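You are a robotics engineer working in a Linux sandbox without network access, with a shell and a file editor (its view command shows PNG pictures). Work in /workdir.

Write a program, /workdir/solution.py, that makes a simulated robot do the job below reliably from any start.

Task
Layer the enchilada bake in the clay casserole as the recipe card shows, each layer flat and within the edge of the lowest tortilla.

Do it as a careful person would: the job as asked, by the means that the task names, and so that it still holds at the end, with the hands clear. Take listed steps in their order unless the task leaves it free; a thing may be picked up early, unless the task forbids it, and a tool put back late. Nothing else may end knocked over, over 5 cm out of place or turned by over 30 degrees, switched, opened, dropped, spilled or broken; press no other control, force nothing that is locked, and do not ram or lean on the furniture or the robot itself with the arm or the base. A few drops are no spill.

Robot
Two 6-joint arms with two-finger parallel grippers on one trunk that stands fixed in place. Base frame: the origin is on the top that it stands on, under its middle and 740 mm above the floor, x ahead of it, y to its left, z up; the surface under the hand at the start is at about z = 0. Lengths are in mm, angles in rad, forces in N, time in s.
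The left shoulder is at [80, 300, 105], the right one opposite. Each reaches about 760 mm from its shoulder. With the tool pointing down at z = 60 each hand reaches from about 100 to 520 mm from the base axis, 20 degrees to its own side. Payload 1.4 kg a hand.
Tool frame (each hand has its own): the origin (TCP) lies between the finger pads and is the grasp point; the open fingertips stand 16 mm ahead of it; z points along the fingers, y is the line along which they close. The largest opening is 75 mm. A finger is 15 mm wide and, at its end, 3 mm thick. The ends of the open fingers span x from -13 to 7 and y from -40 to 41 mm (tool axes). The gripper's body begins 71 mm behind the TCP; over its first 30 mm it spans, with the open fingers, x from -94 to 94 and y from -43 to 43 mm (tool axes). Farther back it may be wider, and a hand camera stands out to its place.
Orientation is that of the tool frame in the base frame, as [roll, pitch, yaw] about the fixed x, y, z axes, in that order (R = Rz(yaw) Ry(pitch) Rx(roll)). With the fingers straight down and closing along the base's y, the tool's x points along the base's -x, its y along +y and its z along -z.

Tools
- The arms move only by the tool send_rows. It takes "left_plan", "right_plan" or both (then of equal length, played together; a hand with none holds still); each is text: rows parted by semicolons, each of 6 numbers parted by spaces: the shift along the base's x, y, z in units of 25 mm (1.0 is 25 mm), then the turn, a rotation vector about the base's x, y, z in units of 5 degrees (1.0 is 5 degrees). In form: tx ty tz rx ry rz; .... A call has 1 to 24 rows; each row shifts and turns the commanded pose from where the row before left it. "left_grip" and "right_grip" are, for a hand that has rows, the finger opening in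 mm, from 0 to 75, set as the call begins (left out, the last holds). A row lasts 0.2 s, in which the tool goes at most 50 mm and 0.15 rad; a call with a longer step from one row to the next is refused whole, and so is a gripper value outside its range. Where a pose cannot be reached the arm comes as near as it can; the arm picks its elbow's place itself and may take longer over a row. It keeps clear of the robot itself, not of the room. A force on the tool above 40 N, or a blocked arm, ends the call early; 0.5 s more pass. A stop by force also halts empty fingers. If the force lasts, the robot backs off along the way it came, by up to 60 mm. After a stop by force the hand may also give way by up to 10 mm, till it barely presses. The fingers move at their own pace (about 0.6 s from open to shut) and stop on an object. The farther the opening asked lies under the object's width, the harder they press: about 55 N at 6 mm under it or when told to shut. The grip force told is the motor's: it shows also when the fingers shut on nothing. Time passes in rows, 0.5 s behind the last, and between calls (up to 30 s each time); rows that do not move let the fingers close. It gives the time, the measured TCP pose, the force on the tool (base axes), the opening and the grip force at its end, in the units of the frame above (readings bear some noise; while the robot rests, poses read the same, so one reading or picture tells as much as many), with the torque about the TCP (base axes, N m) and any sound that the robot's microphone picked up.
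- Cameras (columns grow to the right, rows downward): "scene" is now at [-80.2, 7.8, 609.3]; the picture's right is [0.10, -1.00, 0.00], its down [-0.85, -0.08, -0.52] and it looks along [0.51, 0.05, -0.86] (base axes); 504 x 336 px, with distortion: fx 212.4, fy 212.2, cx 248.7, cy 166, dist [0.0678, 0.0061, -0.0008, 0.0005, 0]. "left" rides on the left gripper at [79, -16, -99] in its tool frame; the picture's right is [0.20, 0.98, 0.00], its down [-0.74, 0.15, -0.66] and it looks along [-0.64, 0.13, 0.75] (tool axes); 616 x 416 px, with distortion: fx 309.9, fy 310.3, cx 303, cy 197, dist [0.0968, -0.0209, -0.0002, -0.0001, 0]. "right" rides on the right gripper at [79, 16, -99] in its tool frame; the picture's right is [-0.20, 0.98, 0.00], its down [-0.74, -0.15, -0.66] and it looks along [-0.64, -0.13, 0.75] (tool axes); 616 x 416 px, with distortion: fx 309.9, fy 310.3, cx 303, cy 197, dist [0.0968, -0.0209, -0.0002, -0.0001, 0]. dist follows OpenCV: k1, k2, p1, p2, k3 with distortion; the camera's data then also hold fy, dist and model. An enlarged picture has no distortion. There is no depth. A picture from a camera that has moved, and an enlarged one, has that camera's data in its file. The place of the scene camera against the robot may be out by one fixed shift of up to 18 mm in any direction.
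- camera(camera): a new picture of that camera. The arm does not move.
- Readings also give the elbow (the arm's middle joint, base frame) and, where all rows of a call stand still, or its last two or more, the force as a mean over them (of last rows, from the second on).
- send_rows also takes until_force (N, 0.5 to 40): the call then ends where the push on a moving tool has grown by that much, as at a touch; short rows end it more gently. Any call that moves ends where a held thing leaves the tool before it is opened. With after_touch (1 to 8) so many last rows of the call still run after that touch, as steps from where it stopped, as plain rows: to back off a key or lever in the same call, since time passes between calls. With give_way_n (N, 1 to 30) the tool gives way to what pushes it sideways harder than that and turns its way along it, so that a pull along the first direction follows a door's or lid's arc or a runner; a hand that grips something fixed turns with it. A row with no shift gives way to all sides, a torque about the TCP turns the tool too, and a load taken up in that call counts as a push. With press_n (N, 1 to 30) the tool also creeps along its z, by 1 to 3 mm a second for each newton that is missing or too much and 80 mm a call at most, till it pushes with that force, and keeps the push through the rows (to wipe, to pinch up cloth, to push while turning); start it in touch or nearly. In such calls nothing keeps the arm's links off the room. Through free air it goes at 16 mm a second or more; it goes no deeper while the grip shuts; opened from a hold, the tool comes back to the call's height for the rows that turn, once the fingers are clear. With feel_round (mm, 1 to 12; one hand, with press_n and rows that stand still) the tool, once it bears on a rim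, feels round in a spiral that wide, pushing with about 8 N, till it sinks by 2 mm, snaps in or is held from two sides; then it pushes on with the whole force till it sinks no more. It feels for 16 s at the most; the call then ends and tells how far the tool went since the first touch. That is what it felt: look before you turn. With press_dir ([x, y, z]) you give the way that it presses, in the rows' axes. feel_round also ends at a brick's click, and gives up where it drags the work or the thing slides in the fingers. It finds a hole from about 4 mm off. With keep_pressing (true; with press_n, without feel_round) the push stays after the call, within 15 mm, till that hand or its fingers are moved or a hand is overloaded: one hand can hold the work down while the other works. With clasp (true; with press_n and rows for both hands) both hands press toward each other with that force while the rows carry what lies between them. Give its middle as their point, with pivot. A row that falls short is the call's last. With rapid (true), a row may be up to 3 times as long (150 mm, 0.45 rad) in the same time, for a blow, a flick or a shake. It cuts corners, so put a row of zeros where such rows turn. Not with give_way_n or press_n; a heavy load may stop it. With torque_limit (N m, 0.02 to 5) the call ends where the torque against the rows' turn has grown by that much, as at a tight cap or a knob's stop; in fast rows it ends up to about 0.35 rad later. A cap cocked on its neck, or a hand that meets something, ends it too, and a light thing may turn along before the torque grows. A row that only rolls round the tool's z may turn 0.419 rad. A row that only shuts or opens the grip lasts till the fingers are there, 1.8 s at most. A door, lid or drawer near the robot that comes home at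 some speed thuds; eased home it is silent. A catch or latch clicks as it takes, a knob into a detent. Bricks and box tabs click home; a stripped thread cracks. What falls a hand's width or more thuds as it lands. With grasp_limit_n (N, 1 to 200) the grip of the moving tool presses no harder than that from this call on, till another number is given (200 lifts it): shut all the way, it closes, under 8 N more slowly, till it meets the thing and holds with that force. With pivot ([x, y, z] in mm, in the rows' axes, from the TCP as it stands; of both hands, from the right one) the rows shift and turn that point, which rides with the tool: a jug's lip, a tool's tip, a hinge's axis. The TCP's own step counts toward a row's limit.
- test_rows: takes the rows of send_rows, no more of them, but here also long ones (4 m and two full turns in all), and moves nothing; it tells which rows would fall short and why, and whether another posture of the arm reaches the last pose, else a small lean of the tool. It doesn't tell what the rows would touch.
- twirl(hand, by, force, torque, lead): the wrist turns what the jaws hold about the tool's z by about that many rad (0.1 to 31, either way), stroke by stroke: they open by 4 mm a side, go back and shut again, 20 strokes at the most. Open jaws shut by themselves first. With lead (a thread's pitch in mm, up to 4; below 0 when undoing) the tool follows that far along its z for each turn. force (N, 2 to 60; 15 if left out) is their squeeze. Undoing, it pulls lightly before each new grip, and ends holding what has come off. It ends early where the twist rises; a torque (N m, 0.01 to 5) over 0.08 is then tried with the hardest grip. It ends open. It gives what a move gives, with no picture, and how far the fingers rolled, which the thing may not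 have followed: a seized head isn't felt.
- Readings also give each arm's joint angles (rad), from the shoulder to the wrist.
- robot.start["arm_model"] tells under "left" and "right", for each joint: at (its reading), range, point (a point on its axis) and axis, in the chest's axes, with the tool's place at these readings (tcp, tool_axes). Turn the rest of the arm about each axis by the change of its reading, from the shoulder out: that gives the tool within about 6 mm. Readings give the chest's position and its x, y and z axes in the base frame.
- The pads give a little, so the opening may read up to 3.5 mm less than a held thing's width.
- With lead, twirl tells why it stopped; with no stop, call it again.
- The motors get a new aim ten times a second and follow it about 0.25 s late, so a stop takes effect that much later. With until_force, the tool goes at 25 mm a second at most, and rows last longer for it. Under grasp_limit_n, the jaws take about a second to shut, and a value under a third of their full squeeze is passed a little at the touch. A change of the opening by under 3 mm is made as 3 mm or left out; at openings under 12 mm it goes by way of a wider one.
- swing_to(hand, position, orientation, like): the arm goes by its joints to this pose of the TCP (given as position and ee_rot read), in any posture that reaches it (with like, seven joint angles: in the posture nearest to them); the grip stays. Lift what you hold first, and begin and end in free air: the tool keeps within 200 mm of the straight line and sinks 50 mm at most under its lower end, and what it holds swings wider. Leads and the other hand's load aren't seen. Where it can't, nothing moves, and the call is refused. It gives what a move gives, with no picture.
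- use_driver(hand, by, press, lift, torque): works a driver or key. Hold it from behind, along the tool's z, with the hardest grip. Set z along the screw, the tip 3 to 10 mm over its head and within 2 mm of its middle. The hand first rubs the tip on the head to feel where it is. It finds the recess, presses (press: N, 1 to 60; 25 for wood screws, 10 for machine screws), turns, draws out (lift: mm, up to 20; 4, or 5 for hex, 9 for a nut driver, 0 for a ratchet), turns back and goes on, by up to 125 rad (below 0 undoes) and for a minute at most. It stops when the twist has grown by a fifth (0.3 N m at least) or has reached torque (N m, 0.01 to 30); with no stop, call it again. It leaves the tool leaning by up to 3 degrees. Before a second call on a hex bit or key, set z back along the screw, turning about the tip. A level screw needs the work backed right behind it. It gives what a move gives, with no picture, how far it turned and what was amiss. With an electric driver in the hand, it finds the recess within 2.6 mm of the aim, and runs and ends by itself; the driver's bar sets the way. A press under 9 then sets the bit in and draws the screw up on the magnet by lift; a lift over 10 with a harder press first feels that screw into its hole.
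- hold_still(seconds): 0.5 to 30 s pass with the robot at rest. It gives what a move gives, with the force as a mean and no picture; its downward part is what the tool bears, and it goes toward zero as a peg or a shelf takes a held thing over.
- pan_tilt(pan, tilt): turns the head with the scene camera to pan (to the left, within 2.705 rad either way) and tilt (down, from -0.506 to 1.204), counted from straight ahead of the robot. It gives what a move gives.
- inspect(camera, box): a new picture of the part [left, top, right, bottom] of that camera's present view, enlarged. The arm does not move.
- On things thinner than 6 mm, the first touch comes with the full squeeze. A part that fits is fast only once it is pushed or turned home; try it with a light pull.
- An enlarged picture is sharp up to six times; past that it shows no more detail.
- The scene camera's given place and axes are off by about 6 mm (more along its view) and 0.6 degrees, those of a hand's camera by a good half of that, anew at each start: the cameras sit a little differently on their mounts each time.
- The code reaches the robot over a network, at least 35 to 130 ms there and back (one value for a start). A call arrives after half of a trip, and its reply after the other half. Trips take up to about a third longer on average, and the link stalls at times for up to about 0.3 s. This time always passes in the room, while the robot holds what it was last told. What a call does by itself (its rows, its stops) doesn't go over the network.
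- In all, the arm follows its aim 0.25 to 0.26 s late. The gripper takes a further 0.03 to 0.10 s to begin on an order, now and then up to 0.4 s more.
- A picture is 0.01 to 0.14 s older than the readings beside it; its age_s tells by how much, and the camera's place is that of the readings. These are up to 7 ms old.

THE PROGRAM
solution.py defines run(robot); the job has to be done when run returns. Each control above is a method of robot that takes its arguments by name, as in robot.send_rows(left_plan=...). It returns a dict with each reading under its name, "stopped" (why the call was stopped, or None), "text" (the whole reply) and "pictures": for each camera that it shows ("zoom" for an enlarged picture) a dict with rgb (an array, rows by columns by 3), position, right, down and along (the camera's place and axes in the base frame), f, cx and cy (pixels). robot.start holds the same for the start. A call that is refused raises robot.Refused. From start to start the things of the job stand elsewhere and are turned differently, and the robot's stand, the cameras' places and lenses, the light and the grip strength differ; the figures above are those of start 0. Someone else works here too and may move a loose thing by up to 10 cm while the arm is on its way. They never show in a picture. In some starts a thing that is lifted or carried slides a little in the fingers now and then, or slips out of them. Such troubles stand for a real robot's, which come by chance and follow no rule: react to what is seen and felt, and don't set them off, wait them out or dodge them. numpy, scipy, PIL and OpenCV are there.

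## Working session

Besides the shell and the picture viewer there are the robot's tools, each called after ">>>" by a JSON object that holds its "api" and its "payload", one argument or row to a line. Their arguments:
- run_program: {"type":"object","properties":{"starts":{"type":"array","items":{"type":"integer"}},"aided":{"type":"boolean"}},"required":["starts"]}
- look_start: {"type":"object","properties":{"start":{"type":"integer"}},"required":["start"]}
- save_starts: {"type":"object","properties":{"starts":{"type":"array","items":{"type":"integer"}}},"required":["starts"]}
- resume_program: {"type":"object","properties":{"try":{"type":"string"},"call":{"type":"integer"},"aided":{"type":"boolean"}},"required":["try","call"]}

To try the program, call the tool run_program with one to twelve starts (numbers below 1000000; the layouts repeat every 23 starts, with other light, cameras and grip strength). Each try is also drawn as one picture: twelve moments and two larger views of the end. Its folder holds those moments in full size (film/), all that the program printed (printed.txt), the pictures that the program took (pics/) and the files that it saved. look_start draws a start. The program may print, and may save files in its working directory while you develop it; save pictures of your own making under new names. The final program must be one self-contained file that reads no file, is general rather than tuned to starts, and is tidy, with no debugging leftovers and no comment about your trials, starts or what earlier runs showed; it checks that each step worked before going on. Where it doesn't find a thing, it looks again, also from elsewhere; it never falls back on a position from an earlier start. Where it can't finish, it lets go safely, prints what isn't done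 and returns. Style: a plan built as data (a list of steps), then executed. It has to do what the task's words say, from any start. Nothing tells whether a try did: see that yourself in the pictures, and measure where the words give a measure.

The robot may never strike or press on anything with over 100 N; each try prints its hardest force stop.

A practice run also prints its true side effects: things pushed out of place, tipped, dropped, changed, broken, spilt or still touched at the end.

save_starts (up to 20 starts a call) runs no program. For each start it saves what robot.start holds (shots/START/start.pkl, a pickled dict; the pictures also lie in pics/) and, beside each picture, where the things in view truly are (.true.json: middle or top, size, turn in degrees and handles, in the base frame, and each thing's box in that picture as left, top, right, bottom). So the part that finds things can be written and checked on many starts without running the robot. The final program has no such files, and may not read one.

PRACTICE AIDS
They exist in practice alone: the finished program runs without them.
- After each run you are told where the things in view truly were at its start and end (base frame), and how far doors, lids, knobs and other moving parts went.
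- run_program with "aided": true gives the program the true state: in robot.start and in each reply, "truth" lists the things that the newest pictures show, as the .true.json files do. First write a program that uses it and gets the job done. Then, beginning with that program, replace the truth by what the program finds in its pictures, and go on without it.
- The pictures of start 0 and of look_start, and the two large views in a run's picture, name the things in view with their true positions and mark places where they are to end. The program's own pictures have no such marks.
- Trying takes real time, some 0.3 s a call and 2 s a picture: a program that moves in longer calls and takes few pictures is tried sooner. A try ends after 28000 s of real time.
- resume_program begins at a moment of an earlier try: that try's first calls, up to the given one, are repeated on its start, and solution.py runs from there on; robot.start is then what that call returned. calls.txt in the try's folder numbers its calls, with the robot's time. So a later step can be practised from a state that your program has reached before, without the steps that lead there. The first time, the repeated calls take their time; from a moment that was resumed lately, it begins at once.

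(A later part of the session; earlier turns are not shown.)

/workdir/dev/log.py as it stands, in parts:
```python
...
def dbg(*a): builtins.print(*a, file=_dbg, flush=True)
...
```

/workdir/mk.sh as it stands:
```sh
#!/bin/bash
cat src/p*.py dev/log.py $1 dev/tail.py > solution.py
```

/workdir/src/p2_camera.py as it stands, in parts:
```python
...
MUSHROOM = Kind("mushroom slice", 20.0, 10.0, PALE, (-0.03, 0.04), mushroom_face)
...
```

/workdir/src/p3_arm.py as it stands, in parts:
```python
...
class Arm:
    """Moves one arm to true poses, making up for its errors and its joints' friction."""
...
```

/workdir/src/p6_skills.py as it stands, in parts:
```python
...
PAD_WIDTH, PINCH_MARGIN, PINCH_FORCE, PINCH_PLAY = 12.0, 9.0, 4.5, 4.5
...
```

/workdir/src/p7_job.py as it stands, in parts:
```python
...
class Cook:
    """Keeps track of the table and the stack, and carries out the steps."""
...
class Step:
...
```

>>> {"api": "run_program", "payload": {
  "starts": [80,81,82,83,84,85,86,87,88,89,90,92]
}}

```text
start 80: the program ran to its end; ended at 850 s after 512 calls; force stops 0; side effects: none; picture: runs/033_start80/film.png
truly, at the start (base frame, mm): sauced tortilla middle [284.0, 378.0, 19.0], its own corners [[342.0, 341.0, 18.0], [321.0, 436.0, 19.0], [226.0, 416.0, 19.0], [247.0, 320.0, 19.0]], 100% lying open; sauced tortilla middle [248.0, 540.0, 19.0], its own corners [[317.0, 539.0, 19.0], [250.0, 609.0, 19.0], [179.0, 542.0, 19.0], [246.0, 471.0, 19.0]], 100% lying open; sauced tortilla middle [411.0, 491.0, 19.0], its own corners [[471.0, 526.0, 19.0], [377.0, 551.0, 19.0], [351.0, 458.0, 19.0], [445.0, 431.0, 19.0]], 100% lying open; cheese slice middle [212.0, -111.0, 19.0], its own corners [[258.0, -142.0, 19.0],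 [242.0, -65.0, 19.0], [165.0, -80.0, 19.0], [181.0, -158.0, 19.0]], 100% lying open; cheese slice middle [238.0, -241.0, 19.0], its own corners [[293.0, -250.0, 19.0], [247.0, -186.0, 19.0], [183.0, -231.0, 19.0], [229.0, -296.0, 19.0]], 100% lying open; cheese slice middle [265.0, -370.0, 19.0], its own corners [[320.0, -355.0, 19.0], [251.0, -316.0, 19.0], [211.0, -384.0, 19.0], [279.0, -425.0, 19.0]], 100% lying open; mushroom slice middle [419.0, -55.0, 5.0], turned 179.0 degrees; mushroom slice middle [496.0, 27.0, 5.0], turned 101.0 degrees; mushroom slice middle [635.0, -165.0, 5.0], turned -80.0 degrees; onion slice middle [439.0, -298.0, 13.0], turned 144.0 degrees; onion slice middle [572.0, -278.0, 9.0], turned -149.0 degrees; onion slice middle [472.0, -400.0, 5.0], turned -111.0 degrees; jalapeno ring middle [486.0, 201.0, 5.0], turned 80.0 degrees; jalapeno ring middle [398.0, -160.0, 13.0], turned -125.0 degrees; jalapeno ring middle [546.0, -372.0, 5.0], turned 144.0 degrees; clay casserole middle [316.0, 133.0, 22.0], turned -85.0 degrees
truly, at the end (base frame, mm): sauced tortilla middle [319.0, 129.0, 8.0], its own corners [[324.0, 61.0, 8.0], [387.0, 134.0, 8.0], [313.0, 198.0, 8.0], [250.0, 124.0, 9.0]], 100% lying open; sauced tortilla middle [316.0, 125.0, 19.0], its own corners [[348.0, 67.0, 10.0], [376.0, 157.0, 18.0], [283.0, 186.0, 23.0], [257.0, 92.0, 10.0]], 100% lying open; sauced tortilla middle [319.0, 125.0, 34.0], its own corners [[387.0, 108.0, 33.0], [335.0, 190.0, 31.0], [254.0, 141.0, 33.0], [302.0, 57.0, 31.0]], 100% lying open; cheese slice middle [322.0, 130.0, 38.0], its own corners [[285.0, 88.0, 41.0], [363.0, 94.0, 37.0], [359.0, 172.0, 36.0], [279.0, 167.0, 39.0]], 100% lying open; cheese slice middle [310.0, 134.0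, 23.0], its own corners [[277.0, 88.0, 24.0], [355.0, 101.0, 24.0], [342.0, 178.0, 21.0], [264.0, 167.0, 22.0]], 100% lying open; jalapeno ring middle [350.0, 126.0, 45.0], turned 36.0 degrees; jalapeno ring middle [300.0, 102.0, 45.0], turned -72.0 degrees; jalapeno ring middle [299.0, 157.0, 45.0], turned -144.0 degrees; clay casserole middle [316.0, 133.0, 22.0], turned -85.0 degrees; square slatted rack middle [339.0, 475.0, 9.0], turned -78.0 degrees; long slatted rack middle [239.0, -241.0, 9.0], turned -78.0 degrees; filling board middle [471.0, -219.0, 4.0], turned -90.0 degrees
layer 3, mushroom slice 3 of 3: the left camera can't get a view
layer 6, onion slice 2 of 3: the onion slice has been moved
The bake is layered.

start 81: the program ran to its end; ended at 810 s after 468 calls; force stops 0; side effects: none; picture: runs/033_start81/film.png
truly, at the start (base frame, mm): sauced tortilla middle [296.0, 286.0, 19.0], its own corners [[344.0, 237.0, 18.0], [346.0, 334.0, 19.0], [249.0, 337.0, 19.0], [246.0, 239.0, 19.0]], 100% lying open; sauced tortilla middle [300.0, 452.0, 19.0], its own corners [[367.0, 434.0, 19.0], [319.0, 518.0, 19.0], [234.0, 471.0, 19.0], [282.0, 385.0, 19.0]], 100% lying open; sauced tortilla middle [446.0, 366.0, 19.0], its own corners [[514.0, 384.0, 19.0], [428.0, 431.0, 19.0], [381.0, 347.0, 19.0], [465.0, 298.0, 19.0]], 100% lying open; cheese slice middle [266.0, -189.0, 19.0], its own corners [[308.0, -226.0, 19.0], [303.0, -147.0, 19.0], [224.0, -152.0, 19.0], [229.0, -232.0, 19.0]], 100% lying open; cheese slice middle [275.0, -321.0, 19.0], its own corners [[329.0, -337.0, 19.0], [292.0, -268.0, 19.0], [221.0, -305.0, 19.0], [259.0, -375.0, 19.0]], 100% lying open; cheese slice middle [284.0, -453.0, 19.0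], its own corners [[341.0, -446.0, 19.0], [278.0, -398.0, 19.0], [230.0, -459.0, 19.0], [291.0, -509.0, 19.0]], 100% lying open; mushroom slice middle [602.0, -250.0, 5.0], turned -134.0 degrees; mushroom slice middle [505.0, -528.0, 5.0], turned 131.0 degrees; mushroom slice middle [407.0, -513.0, 5.0], turned -78.0 degrees; onion slice middle [475.0, -99.0, 5.0], turned 175.0 degrees; jalapeno ring middle [453.0, 82.0, 5.0], turned -26.0 degrees; jalapeno ring middle [477.0, -253.0, 13.0], turned -107.0 degrees; clay casserole middle [302.0, 25.0, 22.0], turned -90.0 degrees; square slatted rack middle [372.0, 367.0, 9.0], turned -91.0 degrees; long slatted rack middle [275.0, -321.0, 9.0], turned -86.0 degrees; filling board middle [471.0, -319.0, 4.0], turned -90.0 degrees
truly, at the end (base frame, mm): sauced tortilla middle [298.0, 17.0, 8.0], its own corners [[282.0, -50.0, 8.0], [365.0, 2.0, 8.0], [313.0, 85.0, 8.0], [231.0, 33.0, 9.0]], 100% lying open; sauced tortilla middle [300.0, 18.0, 33.0], its own corners [[331.0, -40.0, 21.0], [359.0, 51.0, 32.0], [266.0, 78.0, 35.0], [239.0, -16.0, 32.0]], 100% lying open; sauced tortilla middle [301.0, 17.0, 19.0], its own corners [[360.0, -20.0, 15.0], [337.0, 73.0, 10.0], [245.0, 54.0, 17.0], [264.0, -41.0, 20.0]], 100% lying open; cheese slice middle [301.0, 18.0, 38.0], its own corners [[355.0, 28.0, 39.0], [291.0, 73.0, 38.0], [245.0, 8.0, 37.0], [310.0, -37.0, 35.0]], 100% lying open; jalapeno ring middle [332.0, 10.0, 45.0], turned -79.0 degrees; jalapeno ring middle [279.0, -7.0, 45.0], turned -56.0 degrees; jalapeno ring middle [288.0, 50.0, 45.0], turned 133.0 degrees; clay casserole middle [302.0, 25.0, 22.0], turned -90.0 degrees; long slatted rack middle [275.0, -321.0, 9.0], turned -86.0 degrees; square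 slatted rack middle [373.0, 367.0, 9.0], turned -92.0 degrees; filling board middle [471.0, -319.0, 4.0], turned -90.0 degrees
The bake is layered.

start 82: the program ran to its end; ended at 766 s after 442 calls; force stops 0; side effects: bake mushroom broken; picture: runs/033_start82/film.png
truly, at the start (base frame, mm): sauced tortilla middle [218.0, 320.0, 19.0], its own corners [[266.0, 271.0, 18.0], [267.0, 368.0, 19.0], [170.0, 370.0, 19.0], [169.0, 272.0, 19.0]], 100% lying open; sauced tortilla middle [220.0, 486.0, 19.0], its own corners [[287.0, 469.0, 19.0], [238.0, 552.0, 19.0], [153.0, 504.0, 19.0], [203.0, 419.0, 19.0]], 100% lying open; sauced tortilla middle [367.0, 401.0, 19.0], its own corners [[435.0, 421.0, 19.0], [348.0, 466.0, 19.0], [302.0, 382.0, 19.0], [387.0, 334.0, 19.0]], 100% lying open; cheese slice middle [265.0, -87.0, 19.0], its own corners [[301.0, -130.0, 19.0], [308.0, -52.0, 19.0], [229.0, -44.0, 19.0], [222.0, -123.0, 19.0]], 100% lying open; cheese slice middle [253.0, -219.0, 19.0], its own corners [[303.0, -243.0, 19.0], [277.0, -169.0, 19.0], [203.0, -194.0, 19.0], [228.0, -270.0, 19.0]], 100% lying open; cheese slice middle [241.0, -350.0, 19.0], its own corners [[298.0, -353.0, 19.0], [243.0, -295.0, 19.0], [186.0, -348.0, 19.0], [239.0, -407.0, 19.0]], 100% lying open; mushroom slice middle [448.0, -404.0, 5.0], turned -105.0 degrees; mushroom slice middle [414.0, -147.0, 13.0], turned 170.0 degrees; mushroom slice middle [637.0, -171.0, 5.0], turned 121.0 degrees; onion slice middle [576.0, -398.0, 5.0], turned 33.0 degrees; onion slice middle [450.0, -275.0, 13.0], turned 152.0 degrees; jalapeno ring middle [677.0, -282.0, 5.0], turned 18.0 degrees; jalapeno ring middle [529.0, -337.0, 13.0], turned -104.0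 degrees; clay casserole middle [318.0, 118.0, 22.0], turned -90.0 degrees; filling board middle [471.0, -219.0, 4.0], turned -90.0 degrees; square slatted rack middle [293.0, 402.0, 9.0], turned -91.0 degrees
truly, at the end (base frame, mm): sauced tortilla middle [311.0, 115.0, 8.0], its own corners [[307.0, 183.0, 8.0], [242.0, 111.0, 8.0], [314.0, 45.0, 8.0], [380.0, 118.0, 8.0]], 100% lying open; sauced tortilla middle [308.0, 107.0, 33.0], its own corners [[248.0, 138.0, 32.0], [276.0, 47.0, 32.0], [368.0, 76.0, 24.0], [340.0, 168.0, 32.0]], 100% lying open; sauced tortilla middle [310.0, 116.0, 19.0], its own corners [[313.0, 48.0, 13.0], [378.0, 120.0, 20.0], [307.0, 184.0, 18.0], [242.0, 113.0, 10.0]], 100% lying open; cheese slice middle [310.0, 112.0, 23.0], its own corners [[280.0, 65.0, 24.0], [356.0, 82.0, 22.0], [340.0, 159.0, 22.0], [262.0, 143.0, 23.0]], 100% lying open; cheese slice middle [304.0, 117.0, 38.0], its own corners [[275.0, 69.0, 40.0], [352.0, 89.0, 38.0], [333.0, 164.0, 36.0], [256.0, 146.0, 36.0]], 100% lying open; jalapeno ring middle [292.0, 89.0, 45.0], turned 71.0 degrees; jalapeno ring middle [294.0, 145.0, 45.0], turned 90.0 degrees; jalapeno ring middle [342.0, 114.0, 45.0], turned -40.0 degrees; clay casserole middle [318.0, 118.0, 22.0], turned -90.0 degrees; square slatted rack middle [292.0, 405.0, 9.0], turned -91.0 degrees; long slatted rack middle [253.0, -219.0, 9.0], turned -95.0 degrees; filling board middle [471.0, -219.0, 4.0], turned -90.0 degrees
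The bake is layered.

start 83: the program ran to its end; ended at 790 s after 462 calls; force stops 0; side effects: none; picture: runs/033_start83/film.png
truly, at the start (base frame, mm): sauced tortilla middle [255.0, 273.0, 19.0], its own corners [[313.0, 236.0, 18.0], [291.0, 331.0, 19.0], [196.0, 310.0, 19.0], [218.0, 214.0, 19.0]], 100% lying open; sauced tortilla middle [218.0, 435.0, 19.0], its own corners [[286.0, 433.0, 19.0], [219.0, 503.0, 19.0], [148.0, 436.0, 19.0], [216.0, 365.0, 19.0]], 100% lying open; sauced tortilla middle [380.0, 387.0, 19.0], its own corners [[441.0, 422.0, 19.0], [346.0, 446.0, 19.0], [321.0, 353.0, 19.0], [415.0, 326.0, 19.0]], 100% lying open; cheese slice middle [265.0, -181.0, 19.0], its own corners [[299.0, -225.0, 19.0], [309.0, -146.0, 19.0], [230.0, -136.0, 19.0], [221.0, -215.0, 19.0]], 100% lying open; cheese slice middle [249.0, -312.0, 19.0], its own corners [[298.0, -338.0, 19.0], [275.0, -263.0, 19.0], [199.0, -285.0, 19.0], [223.0, -362.0, 19.0]], 100% lying open; cheese slice middle [233.0, -443.0, 19.0], its own corners [[290.0, -447.0, 19.0], [237.0, -388.0, 19.0], [178.0, -439.0, 19.0], [230.0, -499.0, 19.0]], 100% lying open; mushroom slice middle [461.0, -73.0, 5.0], turned -21.0 degrees; mushroom slice middle [427.0, -499.0, 5.0], turned 76.0 degrees; mushroom slice middle [543.0, -261.0, 13.0], turned -20.0 degrees; onion slice middle [620.0, -205.0, 5.0], turned -156.0 degrees; onion slice middle [617.0, -372.0, 5.0], turned -24.0 degrees; onion slice middle [520.0, -485.0, 5.0], turned -62.0 degrees; jalapeno ring middle [447.0, -159.0, 5.0], turned -131.0 degrees; jalapeno ring middle [389.0, -145.0, 5.0], turned 121.0 degrees; jalapeno ring middle [507.0, -378.0, 13.0], turned -180.0 degrees; clay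 casserole middle [321.0, 26.0, 22.0], turned -90.0 degrees
truly, at the end (base frame, mm): sauced tortilla middle [308.0, 18.0, 8.0], its own corners [[330.0, 83.0, 8.0], [244.0, 40.0, 9.0], [286.0, -48.0, 8.0], [374.0, -5.0, 8.0]], 100% lying open; sauced tortilla middle [307.0, 12.0, 33.0], its own corners [[256.0, 56.0, 34.0], [262.0, -39.0, 31.0], [358.0, -32.0, 26.0], [353.0, 63.0, 33.0]], 100% lying open; sauced tortilla middle [312.0, 18.0, 19.0], its own corners [[280.0, -44.0, 18.0], [372.0, -12.0, 16.0], [342.0, 78.0, 15.0], [251.0, 49.0, 13.0]], 100% lying open; cheese slice middle [308.0, 19.0, 38.0], its own corners [[278.0, -28.0, 39.0], [355.0, -11.0, 39.0], [338.0, 66.0, 37.0], [260.0, 49.0, 36.0]], 100% lying open; jalapeno ring middle [340.0, 13.0, 45.0], turned -92.0 degrees; jalapeno ring middle [299.0, 51.0, 45.0], turned 151.0 degrees; jalapeno ring middle [287.0, -6.0, 45.0], turned -119.0 degrees; clay casserole middle [321.0, 26.0, 22.0], turned -90.0 degrees; square slatted rack middle [307.0, 374.0, 9.0], turned -77.0 degrees; long slatted rack middle [249.0, -312.0, 9.0], turned -97.0 degrees; filling board middle [471.0, -319.0, 4.0], turned -90.0 degrees
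The bake is layered.

start 84: the program ran to its end; ended at 813 s after 467 calls; force stops 0; side effects: none; picture: runs/033_start84/film.png
truly, at the start (base frame, mm): sauced tortilla middle [291.0, 350.0, 19.0], its own corners [[344.0, 307.0, 18.0], [333.0, 404.0, 19.0], [236.0, 393.0, 19.0], [248.0, 296.0, 19.0]], 100% lying open; sauced tortilla middle [271.0, 515.0, 19.0], its own corners [[339.0, 506.0, 19.0], [280.0, 582.0, 19.0], [203.0, 524.0, 19.0], [262.0, 446.0, 19.0]], 100% lying open; sauced tortilla middle [428.0, 449.0, 19.0], its own corners [[492.0, 478.0, 19.0], [401.0, 512.0, 19.0], [366.0, 422.0, 19.0], [456.0, 385.0, 19.0]], 100% lying open; cheese slice middle [273.0, -87.0, 19.0], its own corners [[310.0, -129.0, 19.0], [315.0, -50.0, 19.0], [236.0, -45.0, 19.0], [231.0, -125.0, 19.0]], 100% lying open; cheese slice middle [259.0, -351.0, 19.0], its own corners [[315.0, -351.0, 19.0], [259.0, -296.0, 19.0], [203.0, -351.0, 19.0], [258.0, -408.0, 19.0]], 100% lying open; mushroom slice middle [478.0, 160.0, 5.0], turned -42.0 degrees; mushroom slice middle [474.0, -118.0, 10.0], turned -20.0 degrees; mushroom slice middle [678.0, -298.0, 5.0], turned 70.0 degrees; onion slice middle [439.0, -330.0, 13.0], turned 7.0 degrees; onion slice middle [633.0, -234.0, 5.0], turned 89.0 degrees; onion slice middle [450.0, -384.0, 9.0], turned 123.0 degrees; jalapeno ring middle [437.0, -212.0, 13.0], turned 97.0 degrees; jalapeno ring middle [541.0, -277.0, 13.0], turned 12.0 degrees; jalapeno ring middle [418.0, -48.0, 5.0], turned 51.0 degrees; clay casserole middle [325.0, 127.0, 22.0], turned -93.0 degrees; filling board middle [471.0, -247.0, 4.0], turned -89.0 degrees
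truly, at the end (base frame, mm): sauced tortilla middle [323.0, 117.0, 8.0], its own corners [[325.0, 49.0, 8.0], [392.0, 119.0, 8.0], [322.0, 187.0, 8.0], [254.0, 116.0, 9.0]], 100% lying open; sauced tortilla middle [327.0, 120.0, 19.0], its own corners [[372.0, 70.0, 11.0], [377.0, 164.0, 12.0], [281.0, 171.0, 19.0], [276.0, 73.0, 18.0]], 100% lying open; sauced tortilla middle [326.0, 119.0, 34.0], its own corners [[393.0, 98.0, 34.0], [346.0, 183.0, 32.0], [262.0, 138.0, 30.0], [306.0, 53.0, 29.0]], 100% lying open; cheese slice middle [320.0, 119.0, 23.0], its own corners [[295.0, 69.0, 24.0], [369.0, 93.0, 24.0], [346.0, 169.0, 22.0], [270.0, 145.0, 20.0]], 100% lying open; cheese slice middle [327.0, 121.0, 38.0], its own corners [[288.0, 80.0, 40.0], [367.0, 83.0, 37.0], [365.0, 161.0, 37.0], [286.0, 160.0, 38.0]], 100% lying open; jalapeno ring middle [307.0, 94.0, 45.0], turned 148.0 degrees; jalapeno ring middle [309.0, 150.0, 45.0], turned 82.0 degrees; clay casserole middle [325.0, 127.0, 22.0], turned -93.0 degrees; square slatted rack middle [356.0, 441.0, 9.0], turned -83.0 degrees; long slatted rack middle [265.0, -219.0, 9.0], turned -93.0 degrees; filling board middle [471.0, -247.0, 4.0], turned -89.0 degrees
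The bake is layered.

start 85: the program ran to its end; ended at 836 s after 502 calls; force stops 0; side effects: none; picture: runs/033_start85/film.png
truly, at the start (base frame, mm): sauced tortilla middle [274.0, 371.0, 19.0], its own corners [[331.0, 332.0, 18.0], [314.0, 428.0, 19.0], [218.0, 411.0, 19.0], [235.0, 315.0, 19.0]], 100% lying open; sauced tortilla middle [245.0, 535.0, 19.0], its own corners [[314.0, 530.0, 19.0], [250.0, 603.0, 19.0], [176.0, 540.0, 19.0], [241.0, 465.0, 19.0]], 100% lying open; sauced tortilla middle [406.0, 479.0, 19.0], its own corners [[468.0, 511.0, 19.0], [375.0, 539.0, 19.0], [345.0, 448.0, 19.0], [437.0, 417.0, 19.0]], 100% lying open; cheese slice middle [208.0, -84.0, 19.0], its own corners [[256.0, -112.0, 19.0], [236.0, -36.0, 19.0], [159.0, -56.0, 19.0], [180.0, -133.0, 19.0]], 100% lying open; cheese slice middle [242.0, -212.0, 19.0], its own corners [[297.0, -218.0, 19.0], [248.0, -157.0, 19.0], [186.0, -206.0, 19.0], [236.0, -268.0, 19.0]], 100% lying open; cheese slice middle [276.0, -339.0, 19.0], its own corners [[330.0, -322.0, 19.0], [259.0, -287.0, 19.0], [223.0, -356.0, 19.0], [293.0, -393.0, 19.0]], 100% lying open; mushroom slice middle [496.0, -158.0, 13.0], turned 30.0 degrees; mushroom slice middle [534.0, -398.0, 5.0], turned 23.0 degrees; mushroom slice middle [682.0, -184.0, 5.0], turned 61.0 degrees; onion slice middle [618.0, -336.0, 5.0], turned 143.0 degrees; jalapeno ring middle [433.0, -393.0, 5.0], turned -159.0 degrees; jalapeno ring middle [395.0, -197.0, 13.0], turned 17.0 degrees; clay casserole middle [359.0, 134.0, 22.0], turned -95.0 degrees; filling board middle [471.0, -219.0, 4.0], turned -90.0 degrees; long slatted rack middle [242.0, -212.0, 9.0], turned -75.0 degrees;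 square slatted rack middle [333.0, 466.0, 9.0], turned -80.0 degrees
truly, at the end (base frame, mm): sauced tortilla middle [359.0, 125.0, 8.0], its own corners [[361.0, 56.0, 8.0], [427.0, 127.0, 8.0], [356.0, 194.0, 8.0], [289.0, 122.0, 9.0]], 100% lying open; sauced tortilla middle [360.0, 128.0, 34.0], its own corners [[409.0, 81.0, 32.0], [406.0, 176.0, 25.0], [310.0, 176.0, 33.0], [312.0, 79.0, 33.0]], 100% lying open; sauced tortilla middle [359.0, 125.0, 19.0], its own corners [[427.0, 107.0, 20.0], [376.0, 190.0, 13.0], [295.0, 143.0, 13.0], [341.0, 58.0, 17.0]], 100% lying open; cheese slice middle [361.0, 135.0, 38.0], its own corners [[326.0, 92.0, 39.0], [404.0, 99.0, 38.0], [397.0, 177.0, 32.0], [318.0, 171.0, 38.0]], 100% lying open; jalapeno ring middle [342.0, 156.0, 45.0], turned -89.0 degrees; jalapeno ring middle [389.0, 121.0, 45.0], turned -48.0 degrees; jalapeno ring middle [337.0, 97.0, 45.0], turned 70.0 degrees; clay casserole middle [359.0, 134.0, 22.0], turned -95.0 degrees; square slatted rack middle [333.0, 466.0, 9.0], turned -80.0 degrees; long slatted rack middle [242.0, -212.0, 9.0], turned -75.0 degrees; filling board middle [468.0, -219.0, 4.0], turned -89.0 degrees
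layer 6, onion slice 1 of 3: stopped in row 4 (right hand): the held thing left the tool; the commanded pose is now the measured one
layer 6, onion slice 2 of 3: the fingers missed the onion slice
layer 6, onion slice 3 of 3: the fingers missed the onion slice
The bake is layered.

start 86: the program ran to its end; ended at 839 s after 473 calls; force stops 0; side effects: none; picture: runs/033_start86/film.png
truly, at the start (base frame, mm): sauced tortilla middle [262.0, 373.0, 19.0], its own corners [[316.0, 331.0, 18.0], [305.0, 427.0, 19.0], [208.0, 416.0, 19.0], [220.0, 319.0, 19.0]], 100% lying open; sauced tortilla middle [243.0, 538.0, 19.0], its own corners [[311.0, 529.0, 19.0], [252.0, 606.0, 19.0], [174.0, 547.0, 19.0], [234.0, 469.0, 19.0]], 100% lying open; sauced tortilla middle [400.0, 473.0, 19.0], its own corners [[464.0, 501.0, 19.0], [372.0, 535.0, 19.0], [337.0, 446.0, 19.0], [428.0, 409.0, 19.0]], 100% lying open; cheese slice middle [241.0, -110.0, 19.0], its own corners [[281.0, -148.0, 19.0], [280.0, -69.0, 19.0], [200.0, -71.0, 19.0], [202.0, -151.0, 19.0]], 100% lying open; cheese slice middle [244.0, -242.0, 19.0], its own corners [[297.0, -260.0, 19.0], [263.0, -190.0, 19.0], [191.0, -223.0, 19.0], [225.0, -295.0, 19.0]], 100% lying open; cheese slice middle [248.0, -374.0, 19.0], its own corners [[304.0, -369.0, 19.0], [243.0, -319.0, 19.0], [192.0, -378.0, 19.0], [252.0, -430.0, 19.0]], 100% lying open; mushroom slice middle [413.0, -97.0, 13.0], turned -73.0 degrees; mushroom slice middle [480.0, 51.0, 5.0], turned -179.0 degrees; onion slice middle [445.0, -316.0, 13.0], turned -109.0 degrees; onion slice middle [399.0, -297.0, 13.0], turned 80.0 degrees; jalapeno ring middle [497.0, -90.0, 10.0], turned -64.0 degrees; jalapeno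 ring middle [678.0, -330.0, 5.0], turned 63.0 degrees; jalapeno ring middle [523.0, -393.0, 5.0], turned 110.0 degrees; clay casserole middle [261.0, 132.0, 22.0], turned -98.0 degrees; filling board middle [471.0, -219.0, 4.0], turned -90.0 degrees; long slatted rack middle [244.0, -242.0, 9.0], turned -89.0 degrees
truly, at the end (base frame, mm): sauced tortilla middle [256.0, 123.0, 8.0], its own corners [[254.0, 192.0, 8.0], [187.0, 122.0, 8.0], [257.0, 54.0, 8.0], [325.0, 124.0, 8.0]], 100% lying open; sauced tortilla middle [255.0, 121.0, 19.0], its own corners [[206.0, 74.0, 16.0], [302.0, 74.0, 10.0], [304.0, 169.0, 21.0], [207.0, 171.0, 20.0]], 100% lying open; sauced tortilla middle [255.0, 120.0, 33.0], its own corners [[314.0, 85.0, 27.0], [289.0, 178.0, 32.0], [198.0, 155.0, 28.0], [219.0, 61.0, 31.0]], 100% lying open; cheese slice middle [255.0, 122.0, 38.0], its own corners [[231.0, 72.0, 38.0], [305.0, 98.0, 38.0], [280.0, 173.0, 37.0], [205.0, 147.0, 35.0]], 100% lying open; clay casserole middle [261.0, 132.0, 22.0], turned -98.0 degrees; square slatted rack middle [327.0, 464.0, 9.0], turned -83.0 degrees; long slatted rack middle [244.0, -242.0, 9.0], turned -89.0 degrees; filling board middle [471.0, -219.0, 4.0], turned -90.0 degrees
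layer 3, mushroom slice 2 of 3: the fingers missed the mushroom slice
The bake is layered.

start 87: the program ran to its end; ended at 746 s after 451 calls; force stops 0; side effects: none; picture: runs/033_start87/film.png
truly, at the start (base frame, mm): sauced tortilla middle [284.0, 357.0, 19.0], its own corners [[328.0, 305.0, 18.0], [337.0, 401.0, 19.0], [239.0, 410.0, 19.0], [231.0, 312.0, 19.0]], 100% lying open; sauced tortilla middle [298.0, 523.0, 19.0], its own corners [[363.0, 500.0, 19.0], [320.0, 587.0, 19.0], [232.0, 545.0, 19.0], [276.0, 456.0, 19.0]], 100% lying open; sauced tortilla middle [439.0, 427.0, 19.0], its own corners [[507.0, 442.0, 19.0], [424.0, 494.0, 19.0], [372.0, 413.0, 19.0], [453.0, 359.0, 19.0]], 100% lying open; cheese slice middle [238.0, -77.0, 19.0], its own corners [[279.0, -115.0, 19.0], [276.0, -36.0, 19.0], [197.0, -39.0, 19.0], [200.0, -118.0, 19.0]], 100% lying open; cheese slice middle [243.0, -209.0, 19.0], its own corners [[295.0, -227.0, 19.0], [261.0, -157.0, 19.0], [189.0, -191.0, 19.0], [224.0, -263.0, 19.0]], 100% lying open; cheese slice middle [247.0, -341.0, 19.0], its own corners [[304.0, -336.0, 19.0], [243.0, -286.0, 19.0], [192.0, -346.0, 19.0], [252.0, -398.0, 19.0]], 100% lying open; mushroom slice middle [463.0, -333.0, 13.0], turned -16.0 degrees; mushroom slice middle [557.0, -394.0, 5.0], turned -20.0 degrees; mushroom slice middle [644.0, -316.0, 5.0], turned -12.0 degrees; onion slice middle [495.0, 129.0, 5.0], turned -18.0 degrees; onion slice middle [399.0, -334.0, 13.0], turned 145.0 degrees; onion slice middle [634.0, -205.0, 5.0], turned -4.0 degrees; jalapeno ring middle [483.0, -117.0, 13.0], turned 108.0 degrees; jalapeno ring middle [515.0, -167.0, 13.0], turned 85.0 degrees; jalapeno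 ring middle [466.0, -241.0, 13.0], turned 123.0 degrees; clay casserole middle [297.0, 130.0, 22.0], turned -94.0 degrees
truly, at the end (base frame, mm): sauced tortilla middle [299.0, 127.0, 8.0], its own corners [[303.0, 59.0, 8.0], [367.0, 132.0, 8.0], [294.0, 196.0, 8.0], [230.0, 123.0, 8.0]], 100% lying open; sauced tortilla middle [299.0, 124.0, 19.0], its own corners [[343.0, 74.0, 10.0], [349.0, 169.0, 18.0], [253.0, 175.0, 21.0], [247.0, 78.0, 15.0]], 100% lying open; sauced tortilla middle [301.0, 133.0, 34.0], its own corners [[368.0, 114.0, 31.0], [319.0, 197.0, 27.0], [236.0, 151.0, 34.0], [282.0, 65.0, 35.0]], 100% lying open; cheese slice middle [300.0, 130.0, 38.0], its own corners [[264.0, 87.0, 40.0], [342.0, 94.0, 37.0], [336.0, 172.0, 36.0], [257.0, 167.0, 39.0]], 100% lying open; jalapeno ring middle [332.0, 131.0, 45.0], turned 154.0 degrees; jalapeno ring middle [282.0, 159.0, 45.0], turned 115.0 degrees; jalapeno ring middle [282.0, 100.0, 45.0], turned 179.0 degrees; clay casserole middle [297.0, 130.0, 22.0], turned -94.0 degrees; square slatted rack middle [367.0, 434.0, 9.0], turned -95.0 degrees; long slatted rack middle [242.0, -209.0, 9.0], turned -88.0 degrees; filling board middle [471.0, -219.0, 4.0], turned -90.0 degrees
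The bake is layered.

start 88: the program ran to its end; ended at 788 s after 469 calls; force stops 0; side effects: none; picture: runs/033_start88/film.png
truly, at the start (base frame, mm): sauced tortilla middle [225.0, 250.0, 19.0], its own corners [[267.0, 197.0, 18.0], [279.0, 293.0, 19.0], [182.0, 305.0, 19.0], [170.0, 208.0, 19.0]], 100% lying open; sauced tortilla middle [244.0, 415.0, 19.0], its own corners [[308.0, 391.0, 19.0], [268.0, 479.0, 19.0], [179.0, 440.0, 19.0], [219.0, 350.0, 19.0]], 100% lying open; sauced tortilla middle [381.0, 316.0, 19.0], its own corners [[450.0, 328.0, 19.0], [369.0, 383.0, 19.0], [315.0, 303.0, 19.0], [394.0, 247.0, 19.0]], 100% lying open; cheese slice middle [265.0, -200.0, 19.0], its own corners [[300.0, -244.0, 19.0], [308.0, -165.0, 19.0], [230.0, -156.0, 19.0], [221.0, -236.0, 19.0]], 100% lying open; cheese slice middle [251.0, -332.0, 19.0], its own corners [[300.0, -357.0, 19.0], [276.0, -282.0, 19.0], [201.0, -306.0, 19.0], [225.0, -382.0, 19.0]], 100% lying open; cheese slice middle [237.0, -463.0, 19.0], its own corners [[293.0, -466.0, 19.0], [240.0, -408.0, 19.0], [181.0, -460.0, 19.0], [233.0, -519.0, 19.0]], 100% lying open; mushroom slice middle [443.0, -221.0, 13.0], turned -2.0 degrees; mushroom slice middle [386.0, -123.0, 5.0], turned -92.0 degrees; mushroom slice middle [414.0, -399.0, 13.0], turned -83.0 degrees; onion slice middle [492.0, -2.0, 5.0], turned 117.0 degrees; onion slice middle [406.0, -496.0, 5.0], turned 128.0 degrees; onion slice middle [474.0, -359.0, 13.0], turned 112.0 degrees; jalapeno ring middle [522.0, -353.0, 13.0], turned 84.0 degrees; jalapeno ring middle [660.0, -354.0, 5.0], turned -146.0 degrees; jalapeno ring middle [628.0, -463.0, 5.0], turned -7.0 degrees; clay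 casserole middle [336.0, 25.0, 22.0], turned -93.0 degrees
truly, at the end (base frame, mm): sauced tortilla middle [339.0, 29.0, 8.0], its own corners [[334.0, 97.0, 8.0], [271.0, 24.0, 8.0], [344.0, -41.0, 8.0], [408.0, 34.0, 8.0]], 100% lying open; sauced tortilla middle [337.0, 31.0, 34.0], its own corners [[279.0, 67.0, 31.0], [302.0, -27.0, 33.0], [396.0, -5.0, 34.0], [373.0, 89.0, 27.0]], 100% lying open; sauced tortilla middle [340.0, 34.0, 19.0], its own corners [[409.0, 25.0, 20.0], [349.0, 101.0, 16.0], [274.0, 43.0, 11.0], [330.0, -34.0, 15.0]], 100% lying open; cheese slice middle [339.0, 36.0, 38.0], its own corners [[286.0, 19.0, 38.0], [356.0, -17.0, 37.0], [392.0, 53.0, 38.0], [321.0, 90.0, 37.0]], 100% lying open; jalapeno ring middle [321.0, 7.0, 45.0], turned 137.0 degrees; jalapeno ring middle [374.0, 25.0, 45.0], turned -109.0 degrees; jalapeno ring middle [330.0, 63.0, 45.0], turned 56.0 degrees; clay casserole middle [336.0, 25.0, 22.0], turned -93.0 degrees; long slatted rack middle [251.0, -331.0, 9.0], turned -96.0 degrees; square slatted rack middle [308.0, 326.0, 9.0], turned -97.0 degrees; filling board middle [471.0, -320.0, 4.0], turned -90.0 degrees
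The bake is layered.

start 89: the program ran to its end; ended at 749 s after 446 calls; force stops 0; side effects: none; picture: runs/033_start89/film.png
truly, at the start (base frame, mm): sauced tortilla middle [276.0, 353.0, 19.0], its own corners [[322.0, 302.0, 18.0], [328.0, 399.0, 19.0], [231.0, 406.0, 19.0], [224.0, 308.0, 19.0]], 100% lying open; sauced tortilla middle [287.0, 519.0, 19.0], its own corners [[353.0, 498.0, 19.0], [308.0, 584.0, 19.0], [221.0, 540.0, 19.0], [266.0, 453.0, 19.0]], 100% lying open; sauced tortilla middle [429.0, 426.0, 19.0], its own corners [[498.0, 442.0, 19.0], [414.0, 493.0, 19.0], [363.0, 411.0, 19.0], [445.0, 358.0, 19.0]], 100% lying open; cheese slice middle [243.0, -222.0, 19.0], its own corners [[294.0, -245.0, 19.0], [266.0, -172.0, 19.0], [192.0, -199.0, 19.0], [220.0, -274.0, 19.0]], 100% lying open; cheese slice middle [235.0, -354.0, 19.0], its own corners [[292.0, -354.0, 19.0], [236.0, -299.0, 19.0], [180.0, -354.0, 19.0], [235.0, -411.0, 19.0]], 100% lying open; mushroom slice middle [406.0, -413.0, 5.0], turned -74.0 degrees; mushroom slice middle [491.0, -354.0, 9.0], turned 18.0 degrees; mushroom slice middle [420.0, -201.0, 13.0], turned 21.0 degrees; onion slice middle [553.0, -150.0, 13.0], turned -27.0 degrees; onion slice middle [653.0, -195.0, 5.0], turned -105.0 degrees; jalapeno ring middle [481.0, 49.0, 5.0], turned 60.0 degrees; jalapeno ring middle [484.0, -130.0, 13.0], turned 154.0 degrees; jalapeno ring middle [566.0, -401.0, 5.0], turned 110.0 degrees; clay casserole middle [310.0, 131.0, 22.0], turned -98.0 degrees; filling board middle [471.0, -219.0, 4.0], turned -90.0 degrees; square slatted rack middle [356.0, 431.0, 9.0], turned -94.0 degrees
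truly, at the end (base frame, mm): sauced tortilla middle [306.0, 128.0, 33.0], its own corners [[373.0, 110.0, 34.0], [324.0, 193.0, 30.0], [243.0, 146.0, 25.0], [287.0, 62.0, 30.0]], 100% lying open; cheese slice middle [302.0, 130.0, 37.0], its own corners [[270.0, 83.0, 40.0], [348.0, 100.0, 38.0], [333.0, 176.0, 36.0], [255.0, 162.0, 34.0]], 100% lying open; jalapeno ring middle [338.0, 127.0, 45.0], turned 55.0 degrees; jalapeno ring middle [287.0, 102.0, 45.0], turned -153.0 degrees; jalapeno ring middle [289.0, 160.0, 45.0], turned -179.0 degrees; clay casserole middle [310.0, 131.0, 22.0], turned -98.0 degrees; square slatted rack middle [357.0, 431.0, 9.0], turned -94.0 degrees; long slatted rack middle [243.0, -222.0, 9.0], turned -93.0 degrees; filling board middle [471.0, -218.0, 4.0], turned -90.0 degrees
The bake is layered.

start 90: the program ran to its end; ended at 834 s after 484 calls; force stops 0; side effects: none; picture: runs/033_start90/film.png
truly, at the start (base frame, mm): sauced tortilla middle [228.0, 367.0, 19.0], its own corners [[272.0, 314.0, 18.0], [281.0, 411.0, 19.0], [184.0, 421.0, 19.0], [175.0, 323.0, 19.0]], 100% lying open; sauced tortilla middle [244.0, 532.0, 19.0], its own corners [[309.0, 510.0, 19.0], [267.0, 597.0, 19.0], [179.0, 556.0, 19.0], [221.0, 467.0, 19.0]], 100% lying open; sauced tortilla middle [383.0, 436.0, 19.0], its own corners [[452.0, 450.0, 19.0], [370.0, 502.0, 19.0], [317.0, 422.0, 19.0], [397.0, 367.0, 19.0]], 100% lying open; cheese slice middle [252.0, -102.0, 19.0], its own corners [[289.0, -143.0, 19.0], [293.0, -64.0, 19.0], [214.0, -61.0, 19.0], [210.0, -140.0, 19.0]], 100% lying open; cheese slice middle [246.0, -234.0, 19.0], its own corners [[297.0, -256.0, 19.0], [268.0, -183.0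, 19.0], [194.0, -211.0, 19.0], [223.0, -286.0, 19.0]], 100% lying open; cheese slice middle [240.0, -366.0, 19.0], its own corners [[297.0, -365.0, 19.0], [239.0, -311.0, 19.0], [185.0, -366.0, 19.0], [240.0, -423.0, 19.0]], 100% lying open; mushroom slice middle [640.0, -195.0, 5.0], turned 178.0 degrees; mushroom slice middle [512.0, -325.0, 13.0], turned 76.0 degrees; mushroom slice middle [399.0, -347.0, 11.0], turned 21.0 degrees; onion slice middle [474.0, 43.0, 5.0], turned 121.0 degrees; onion slice middle [439.0, -39.0, 5.0], turned -127.0 degrees; jalapeno ring middle [651.0, -321.0, 5.0], turned -174.0 degrees; jalapeno ring middle [617.0, -138.0, 5.0], turned -49.0 degrees; jalapeno ring middle [470.0, -205.0, 13.0], turned 152.0 degrees; clay casserole middle [295.0, 123.0, 22.0], turned -99.0 degrees; filling board middle [471.0, -219.0, 4.0], turned -90.0 degrees
truly, at the end (base frame, mm): sauced tortilla middle [294.0, 119.0, 8.0], its own corners [[288.0, 188.0, 8.0], [226.0, 113.0, 8.0], [301.0, 50.0, 8.0], [363.0, 126.0, 8.0]], 100% lying open; sauced tortilla middle [297.0, 119.0, 34.0], its own corners [[345.0, 70.0, 29.0], [345.0, 165.0, 28.0], [249.0, 168.0, 37.0], [248.0, 70.0, 33.0]], 100% lying open; sauced tortilla middle [294.0, 121.0, 18.0], its own corners [[361.0, 103.0, 17.0], [311.0, 184.0, 11.0], [230.0, 138.0, 12.0], [276.0, 54.0, 18.0]], 100% lying open; cheese slice middle [289.0, 121.0, 38.0], its own corners [[257.0, 74.0, 39.0], [335.0, 89.0, 38.0], [321.0, 166.0, 35.0], [243.0, 153.0, 38.0]], 100% lying open; jalapeno ring middle [274.0, 147.0, 45.0], turned -95.0 degrees; jalapeno ring middle [325.0, 122.0, 45.0], turned -47.0 degrees; jalapeno ring middle [275.0, 89.0, 45.0], turned -151.0 degrees; clay casserole middle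 [295.0, 123.0, 22.0], turned -99.0 degrees; square slatted rack middle [312.0, 443.0, 9.0], turned -96.0 degrees; long slatted rack middle [246.0, -234.0, 9.0], turned -93.0 degrees; filling board middle [471.0, -219.0, 4.0], turned -90.0 degrees
layer 3, mushroom slice 1 of 3: the mushroom slice is not where it was
The bake is layered.

start 92: the program ran to its end; ended at 758 s after 446 calls; force stops 0; side effects: none; picture: runs/033_start92/film.png
truly, at the start (base frame, mm): sauced tortilla middle [258.0, 362.0, 19.0], its own corners [[303.0, 310.0, 18.0], [311.0, 406.0, 19.0], [214.0, 415.0, 19.0], [206.0, 317.0, 19.0]], 100% lying open; sauced tortilla middle [273.0, 527.0, 19.0], its own corners [[338.0, 505.0, 19.0], [295.0, 592.0, 19.0], [207.0, 550.0, 19.0], [250.0, 461.0, 19.0]], 100% lying open; sauced tortilla middle [413.0, 432.0, 19.0], its own corners [[481.0, 447.0, 19.0], [399.0, 499.0, 19.0], [347.0, 418.0, 19.0], [428.0, 364.0, 19.0]], 100% lying open; cheese slice middle [282.0, -118.0, 19.0], its own corners [[313.0, -165.0, 19.0], [328.0, -87.0, 19.0], [251.0, -72.0, 19.0], [235.0, -150.0, 19.0]], 100% lying open; cheese slice middle [256.0, -248.0, 19.0], its own corners [[303.0, -278.0, 19.0], [285.0, -201.0, 19.0], [208.0, -218.0, 19.0], [225.0, -296.0, 19.0]], 100% lying open; cheese slice middle [230.0, -377.0, 19.0], its own corners [[286.0, -385.0, 19.0], [238.0, -323.0, 19.0], [175.0, -369.0, 19.0], [221.0, -433.0, 19.0]], 100% lying open; mushroom slice middle [544.0, -336.0, 13.0], turned 103.0 degrees; mushroom slice middle [414.0, -219.0, 13.0], turned -90.0 degrees; mushroom slice middle [414.0, -299.0, 13.0], turned -83.0 degrees; onion slice middle [511.0, -141.0, 13.0], turned -139.0 degrees; onion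 slice middle [596.0, -124.0, 5.0], turned 88.0 degrees; onion slice middle [498.0, -63.0, 5.0], turned -70.0 degrees; jalapeno ring middle [436.0, -59.0, 5.0], turned 172.0 degrees; jalapeno ring middle [622.0, -341.0, 5.0], turned 172.0 degrees; jalapeno ring middle [487.0, -208.0, 13.0], turned -179.0 degrees; clay casserole middle [352.0, 129.0, 22.0], turned -96.0 degrees
truly, at the end (base frame, mm): sauced tortilla middle [347.0, 121.0, 8.0], its own corners [[333.0, 188.0, 8.0], [279.0, 108.0, 8.0], [360.0, 53.0, 8.0], [414.0, 134.0, 8.0]], 100% lying open; sauced tortilla middle [347.0, 122.0, 19.0], its own corners [[372.0, 60.0, 10.0], [410.0, 147.0, 17.0], [322.0, 186.0, 21.0], [284.0, 96.0, 12.0]], 100% lying open; sauced tortilla middle [349.0, 125.0, 34.0], its own corners [[417.0, 108.0, 34.0], [365.0, 191.0, 31.0], [284.0, 141.0, 30.0], [333.0, 58.0, 32.0]], 100% lying open; cheese slice middle [351.0, 124.0, 38.0], its own corners [[312.0, 84.0, 41.0], [391.0, 86.0, 37.0], [390.0, 164.0, 36.0], [311.0, 164.0, 38.0]], 100% lying open; jalapeno ring middle [333.0, 154.0, 45.0], turned -163.0 degrees; jalapeno ring middle [381.0, 123.0, 45.0], turned -142.0 degrees; jalapeno ring middle [331.0, 98.0, 45.0], turned -130.0 degrees; clay casserole middle [352.0, 129.0, 22.0], turned -96.0 degrees; long slatted rack middle [256.0, -248.0, 9.0], turned -101.0 degrees; square slatted rack middle [340.0, 438.0, 9.0], turned -95.0 degrees; filling board middle [471.0, -219.0, 4.0], turned -90.0 degrees
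layer 6, onion slice 3 of 3: the fingers missed the onion slice
The bake is layered.
```

```bash
cd /workdir; cp solution.py old/final_v2.py; cat dev/lastpics.py; python3 dev/lastpics.py 033; grep -n "grasp_limit" -A3 runs/033_start82/calls.txt | cut -c1-200 | sed -n 10,40p
```

```text
"""Montage of the last picture of each try of a run, cropped to the dish."""
import sys,glob,numpy as np,cv2
from PIL import Image,ImageDraw
tiles=[]
for d in sorted(glob.glob(f'/workdir/runs/{sys.argv[1]}_start*')):
    f=sorted(glob.glob(d+'/pics/*.png'),key=lambda p:int(p.split('/')[-1].split('_')[0]))[-1]
    im=Image.open(f).convert('RGB'); a=np.asarray(im).astype(float)
    red=((a[...,0]>2.0*a[...,1])&(a[...,0]>70)).astype(np.float32)
    b=cv2.GaussianBlur(red,(0,0),60); y,x=np.unravel_index(b.argmax(),b.shape)
    ys,xs=np.nonzero(red*(np.hypot(*np.meshgrid(np.arange(616)-x,np.arange(416)-y))<220)); 
    if len(xs): x,y=(np.percentile(xs,2)+np.percentile(xs,98))/2,(np.percentile(ys,2)+np.percentile(ys,98))/2
    t=im.crop((int(x-150),int(y-140),int(x+150),int(y+140))); ImageDraw.Draw(t).text((3,3),d.split('_')[-1],fill=(255,255,255)); tiles.append(t)
W=4; M=Image.new('RGB',(300*W,280*((len(tiles)+W-1)//W)))
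for i,t in enumerate(tiles): M.paste(t,(300*(i%W),280*(i//W)))
M.save('/workdir/tmp/z1.png')
```

View /workdir/tmp/z1.png

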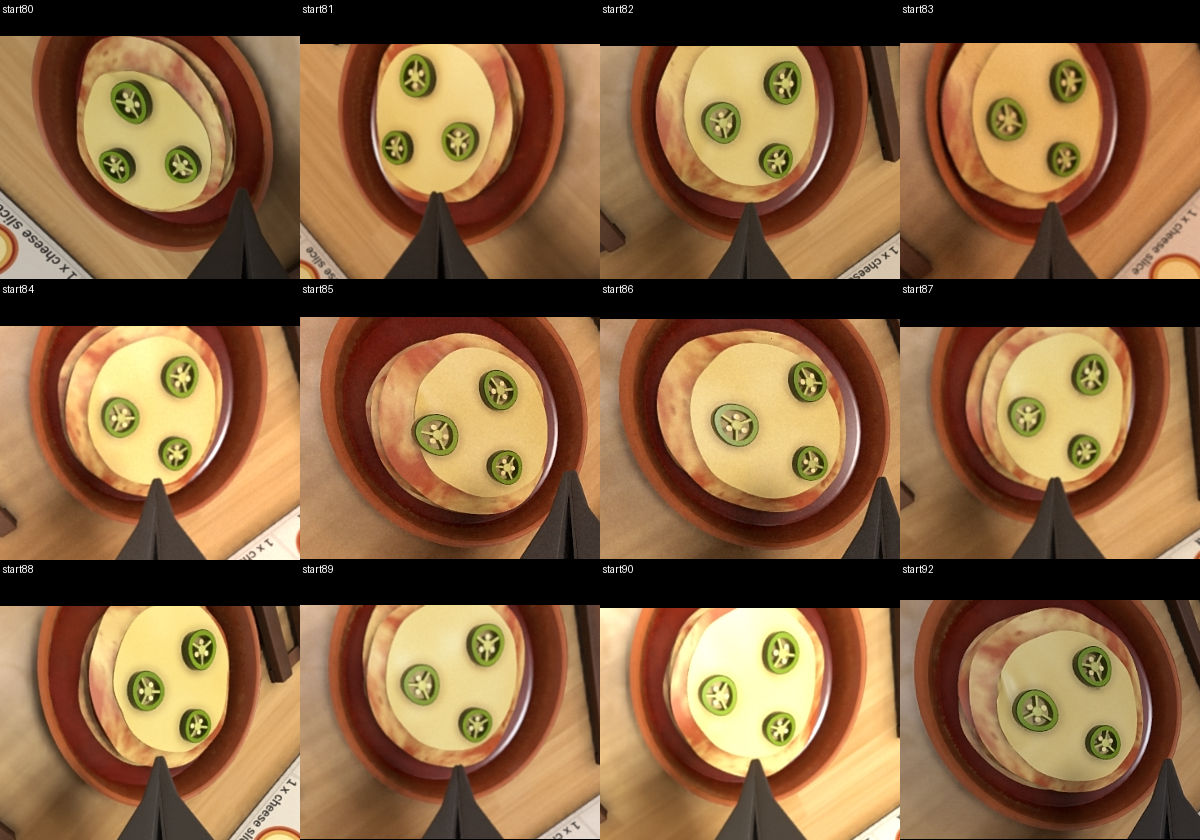

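```bash
cd /workdir && head -5 runs/033_start82/calls.txt | cut -c1-200; sed -n 128,205p runs/033_start82/calls.txt | cut -c1-150 | awk '{printf "%s | ", $0} END {print ""}' | cut -c1-3500; ls runs/033_start82; ls runs/033_start82/pics | grep png | tr '\n' ' ' | cut -c1-900
```

```text
1 1.8 s send_rows
2 2.6 s send_rows
3 2.6 s camera
4 5.6 s send_rows
5 6.4 s send_rows
128 201.7 s send_rows | 129 201.8 s camera | 130 206.5 s send_rows | 131 207.3 s send_rows | 132 207.4 s camera | 133 213.8 s send_rows | 134 215.6 s send_rows | 135 216.4 s send_rows | 136 216.5 s camera | 137 217.9 s send_rows | 138 219.7 s send_rows | 139 221.9 s send_rows | 140 223.8 s send_rows | 141 226.9 s send_rows | 142 227.7 s send_rows | 143 227.7 s camera | 144 229.9 s send_rows | 145 231.3 s send_rows | 146 232.5 s send_rows | 147 234.1 s send_rows | 148 240.0 s send_rows | 149 241.6 s send_rows | 150 242.3 s send_rows | 151 242.4 s camera | 152 248.3 s send_rows | 153 249.1 s send_rows | 154 249.2 s camera | 155 250.6 s send_rows | 156 252.4 s send_rows | 157 253.8 s send_rows | 158 255.2 s send_rows | 159 257.4 s send_rows | 160 258.8 s send_rows | 161 264.8 s send_rows | 162 265.6 s send_rows | 163 265.7 s camera | 164 267.8 s send_rows | 165 269.0 s send_rows | 166 270.6 s send_rows | 167 276.1 s send_rows | 168 276.9 s send_rows | 169 277.0 s camera | 170 281.1 s send_rows | 171 281.9 s send_rows | 172 282.0 s camera | 173 286.6 s send_rows | 174 287.4 s send_rows | 175 287.5 s camera | 176 291.8 s send_rows | 177 292.6 s send_rows | 178 292.7 s camera | 179 294.2 s send_rows | 180 295.8 s send_rows | 181 297.9 s send_rows | 182 299.5 s send_rows | 183 304.8 s send_rows | 184 305.6 s send_rows | 185 305.7 s camera | 186 307.7 s send_rows | 187 308.8 s send_rows | 188 310.4 s send_rows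 | 189 314.3 s send_rows | 190 315.1 s send_rows | 191 315.3 s camera | 192 320.2 s send_rows | 193 323.1 s send_rows | 194 323.9 s send_rows | 195 324.0 s camera | 196 326.5 s send_rows | 197 327.3 s send_rows | 198 327.4 s camera | 199 330.6 s send_rows | 200 331.8 s send_rows | 201 332.7 s send_rows | 202 332.8 s camera | 203 334.1 s send_rows | 204 335.7 s send_rows | 205 337.0 s send_rows | 
calls.txt
film
film.png
pics
printed.txt
solution.py
000_left.png 000_right.png 000_scene.png 003_left.png 007_left.png 010_left.png 015_left.png 019_left.png 023_left.png 026_left.png 030_left.png 033_left.png 037_right.png 040_right.png 044_right.png 049_right.png 053_right.png 057_right.png 060_right.png 064_right.png 067_right.png 072_left.png 076_left.png 081_left.png 089_left.png 097_left.png 102_left.png 110_left.png 117_right.png 120_right.png 126_right.png 134_right.png 139_right.png 142_right.png 151_right.png 155_right.png 158_right.png 163_right.png 171_right.png 180_right.png 183_right.png 193_right.png 200_right.png 204_right.png 207_right.png 210_right.png 218_right.png 225_right.png 229_left.png 232_left.png 237_left.png 242_left.png 247_left.png 251_left.png 258_left.png 262_right.png 266_right.png 270_right.png 278_right.png 284_right.png 287_right.png 295_right.png 298_right.png 301_right.png 310_right.png 317_right.png 
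```

```bash
cd /workdir && cat > dev/exp_h.py <<'E'
# squeeze toppings again and again, asking for a bounded opening
LIMIT = 900
def make_plan():
    return [Step("look over the table", Cook.survey), ] + [Step(f"mushroom {i}", Cook.add_piece, (MUSHROOM, i)) for i in (1, 2, 3)]
TRIES = 3
_grip = Arm.grip
def _grip2(arm, opening, **o):
    if o.get('grasp_limit_n') != PINCH_FORCE: return _grip(arm, opening, **o)
    k = int(arm.robot.start['pictures']['left']['f'] * 1000)
    lim, under = [(4.5, 6), (4.5, 4.5), (1.5, 6)][(int(arm.robot.tag[-1]) + k) % 3]
    w0 = arm.opening; ask = w0 - 2 * PINCH_MARGIN - under
    def send(n, **kw):
        try: arm.send([arm.aim] * n, **kw)
        except Slipped: return '!'
        return ''
    L = []
    for i in range(12):
        t = arm.robot.time
        s = send(2, grip=ask, grasp_limit_n=lim); a = '%.1fs %.1f/%.1f%s' % (arm.robot.time - t, arm.opening, arm.squeeze, s)
        s = send(2); L.append(a + ' %.1f/%.1f%s' % (arm.opening, arm.squeeze, s))
        if arm.opening < 24: break
        send(2, grip=w0 - (i % 4))
    dbg('   LIM', lim, 'ask', round(ask, 1), ' | '.join(L))
    _grip(arm, ask, grasp_limit_n=4.5)
Arm.grip = _grip2
_check = Cook.check_hold
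def _check2(c): dbg('   hold', c.held.arm.opening, c.held.arm.squeeze); _check(c)
Cook.check_hold = _check2
E
./mk.sh dev/exp_h.py
```

```text
(no output)
```

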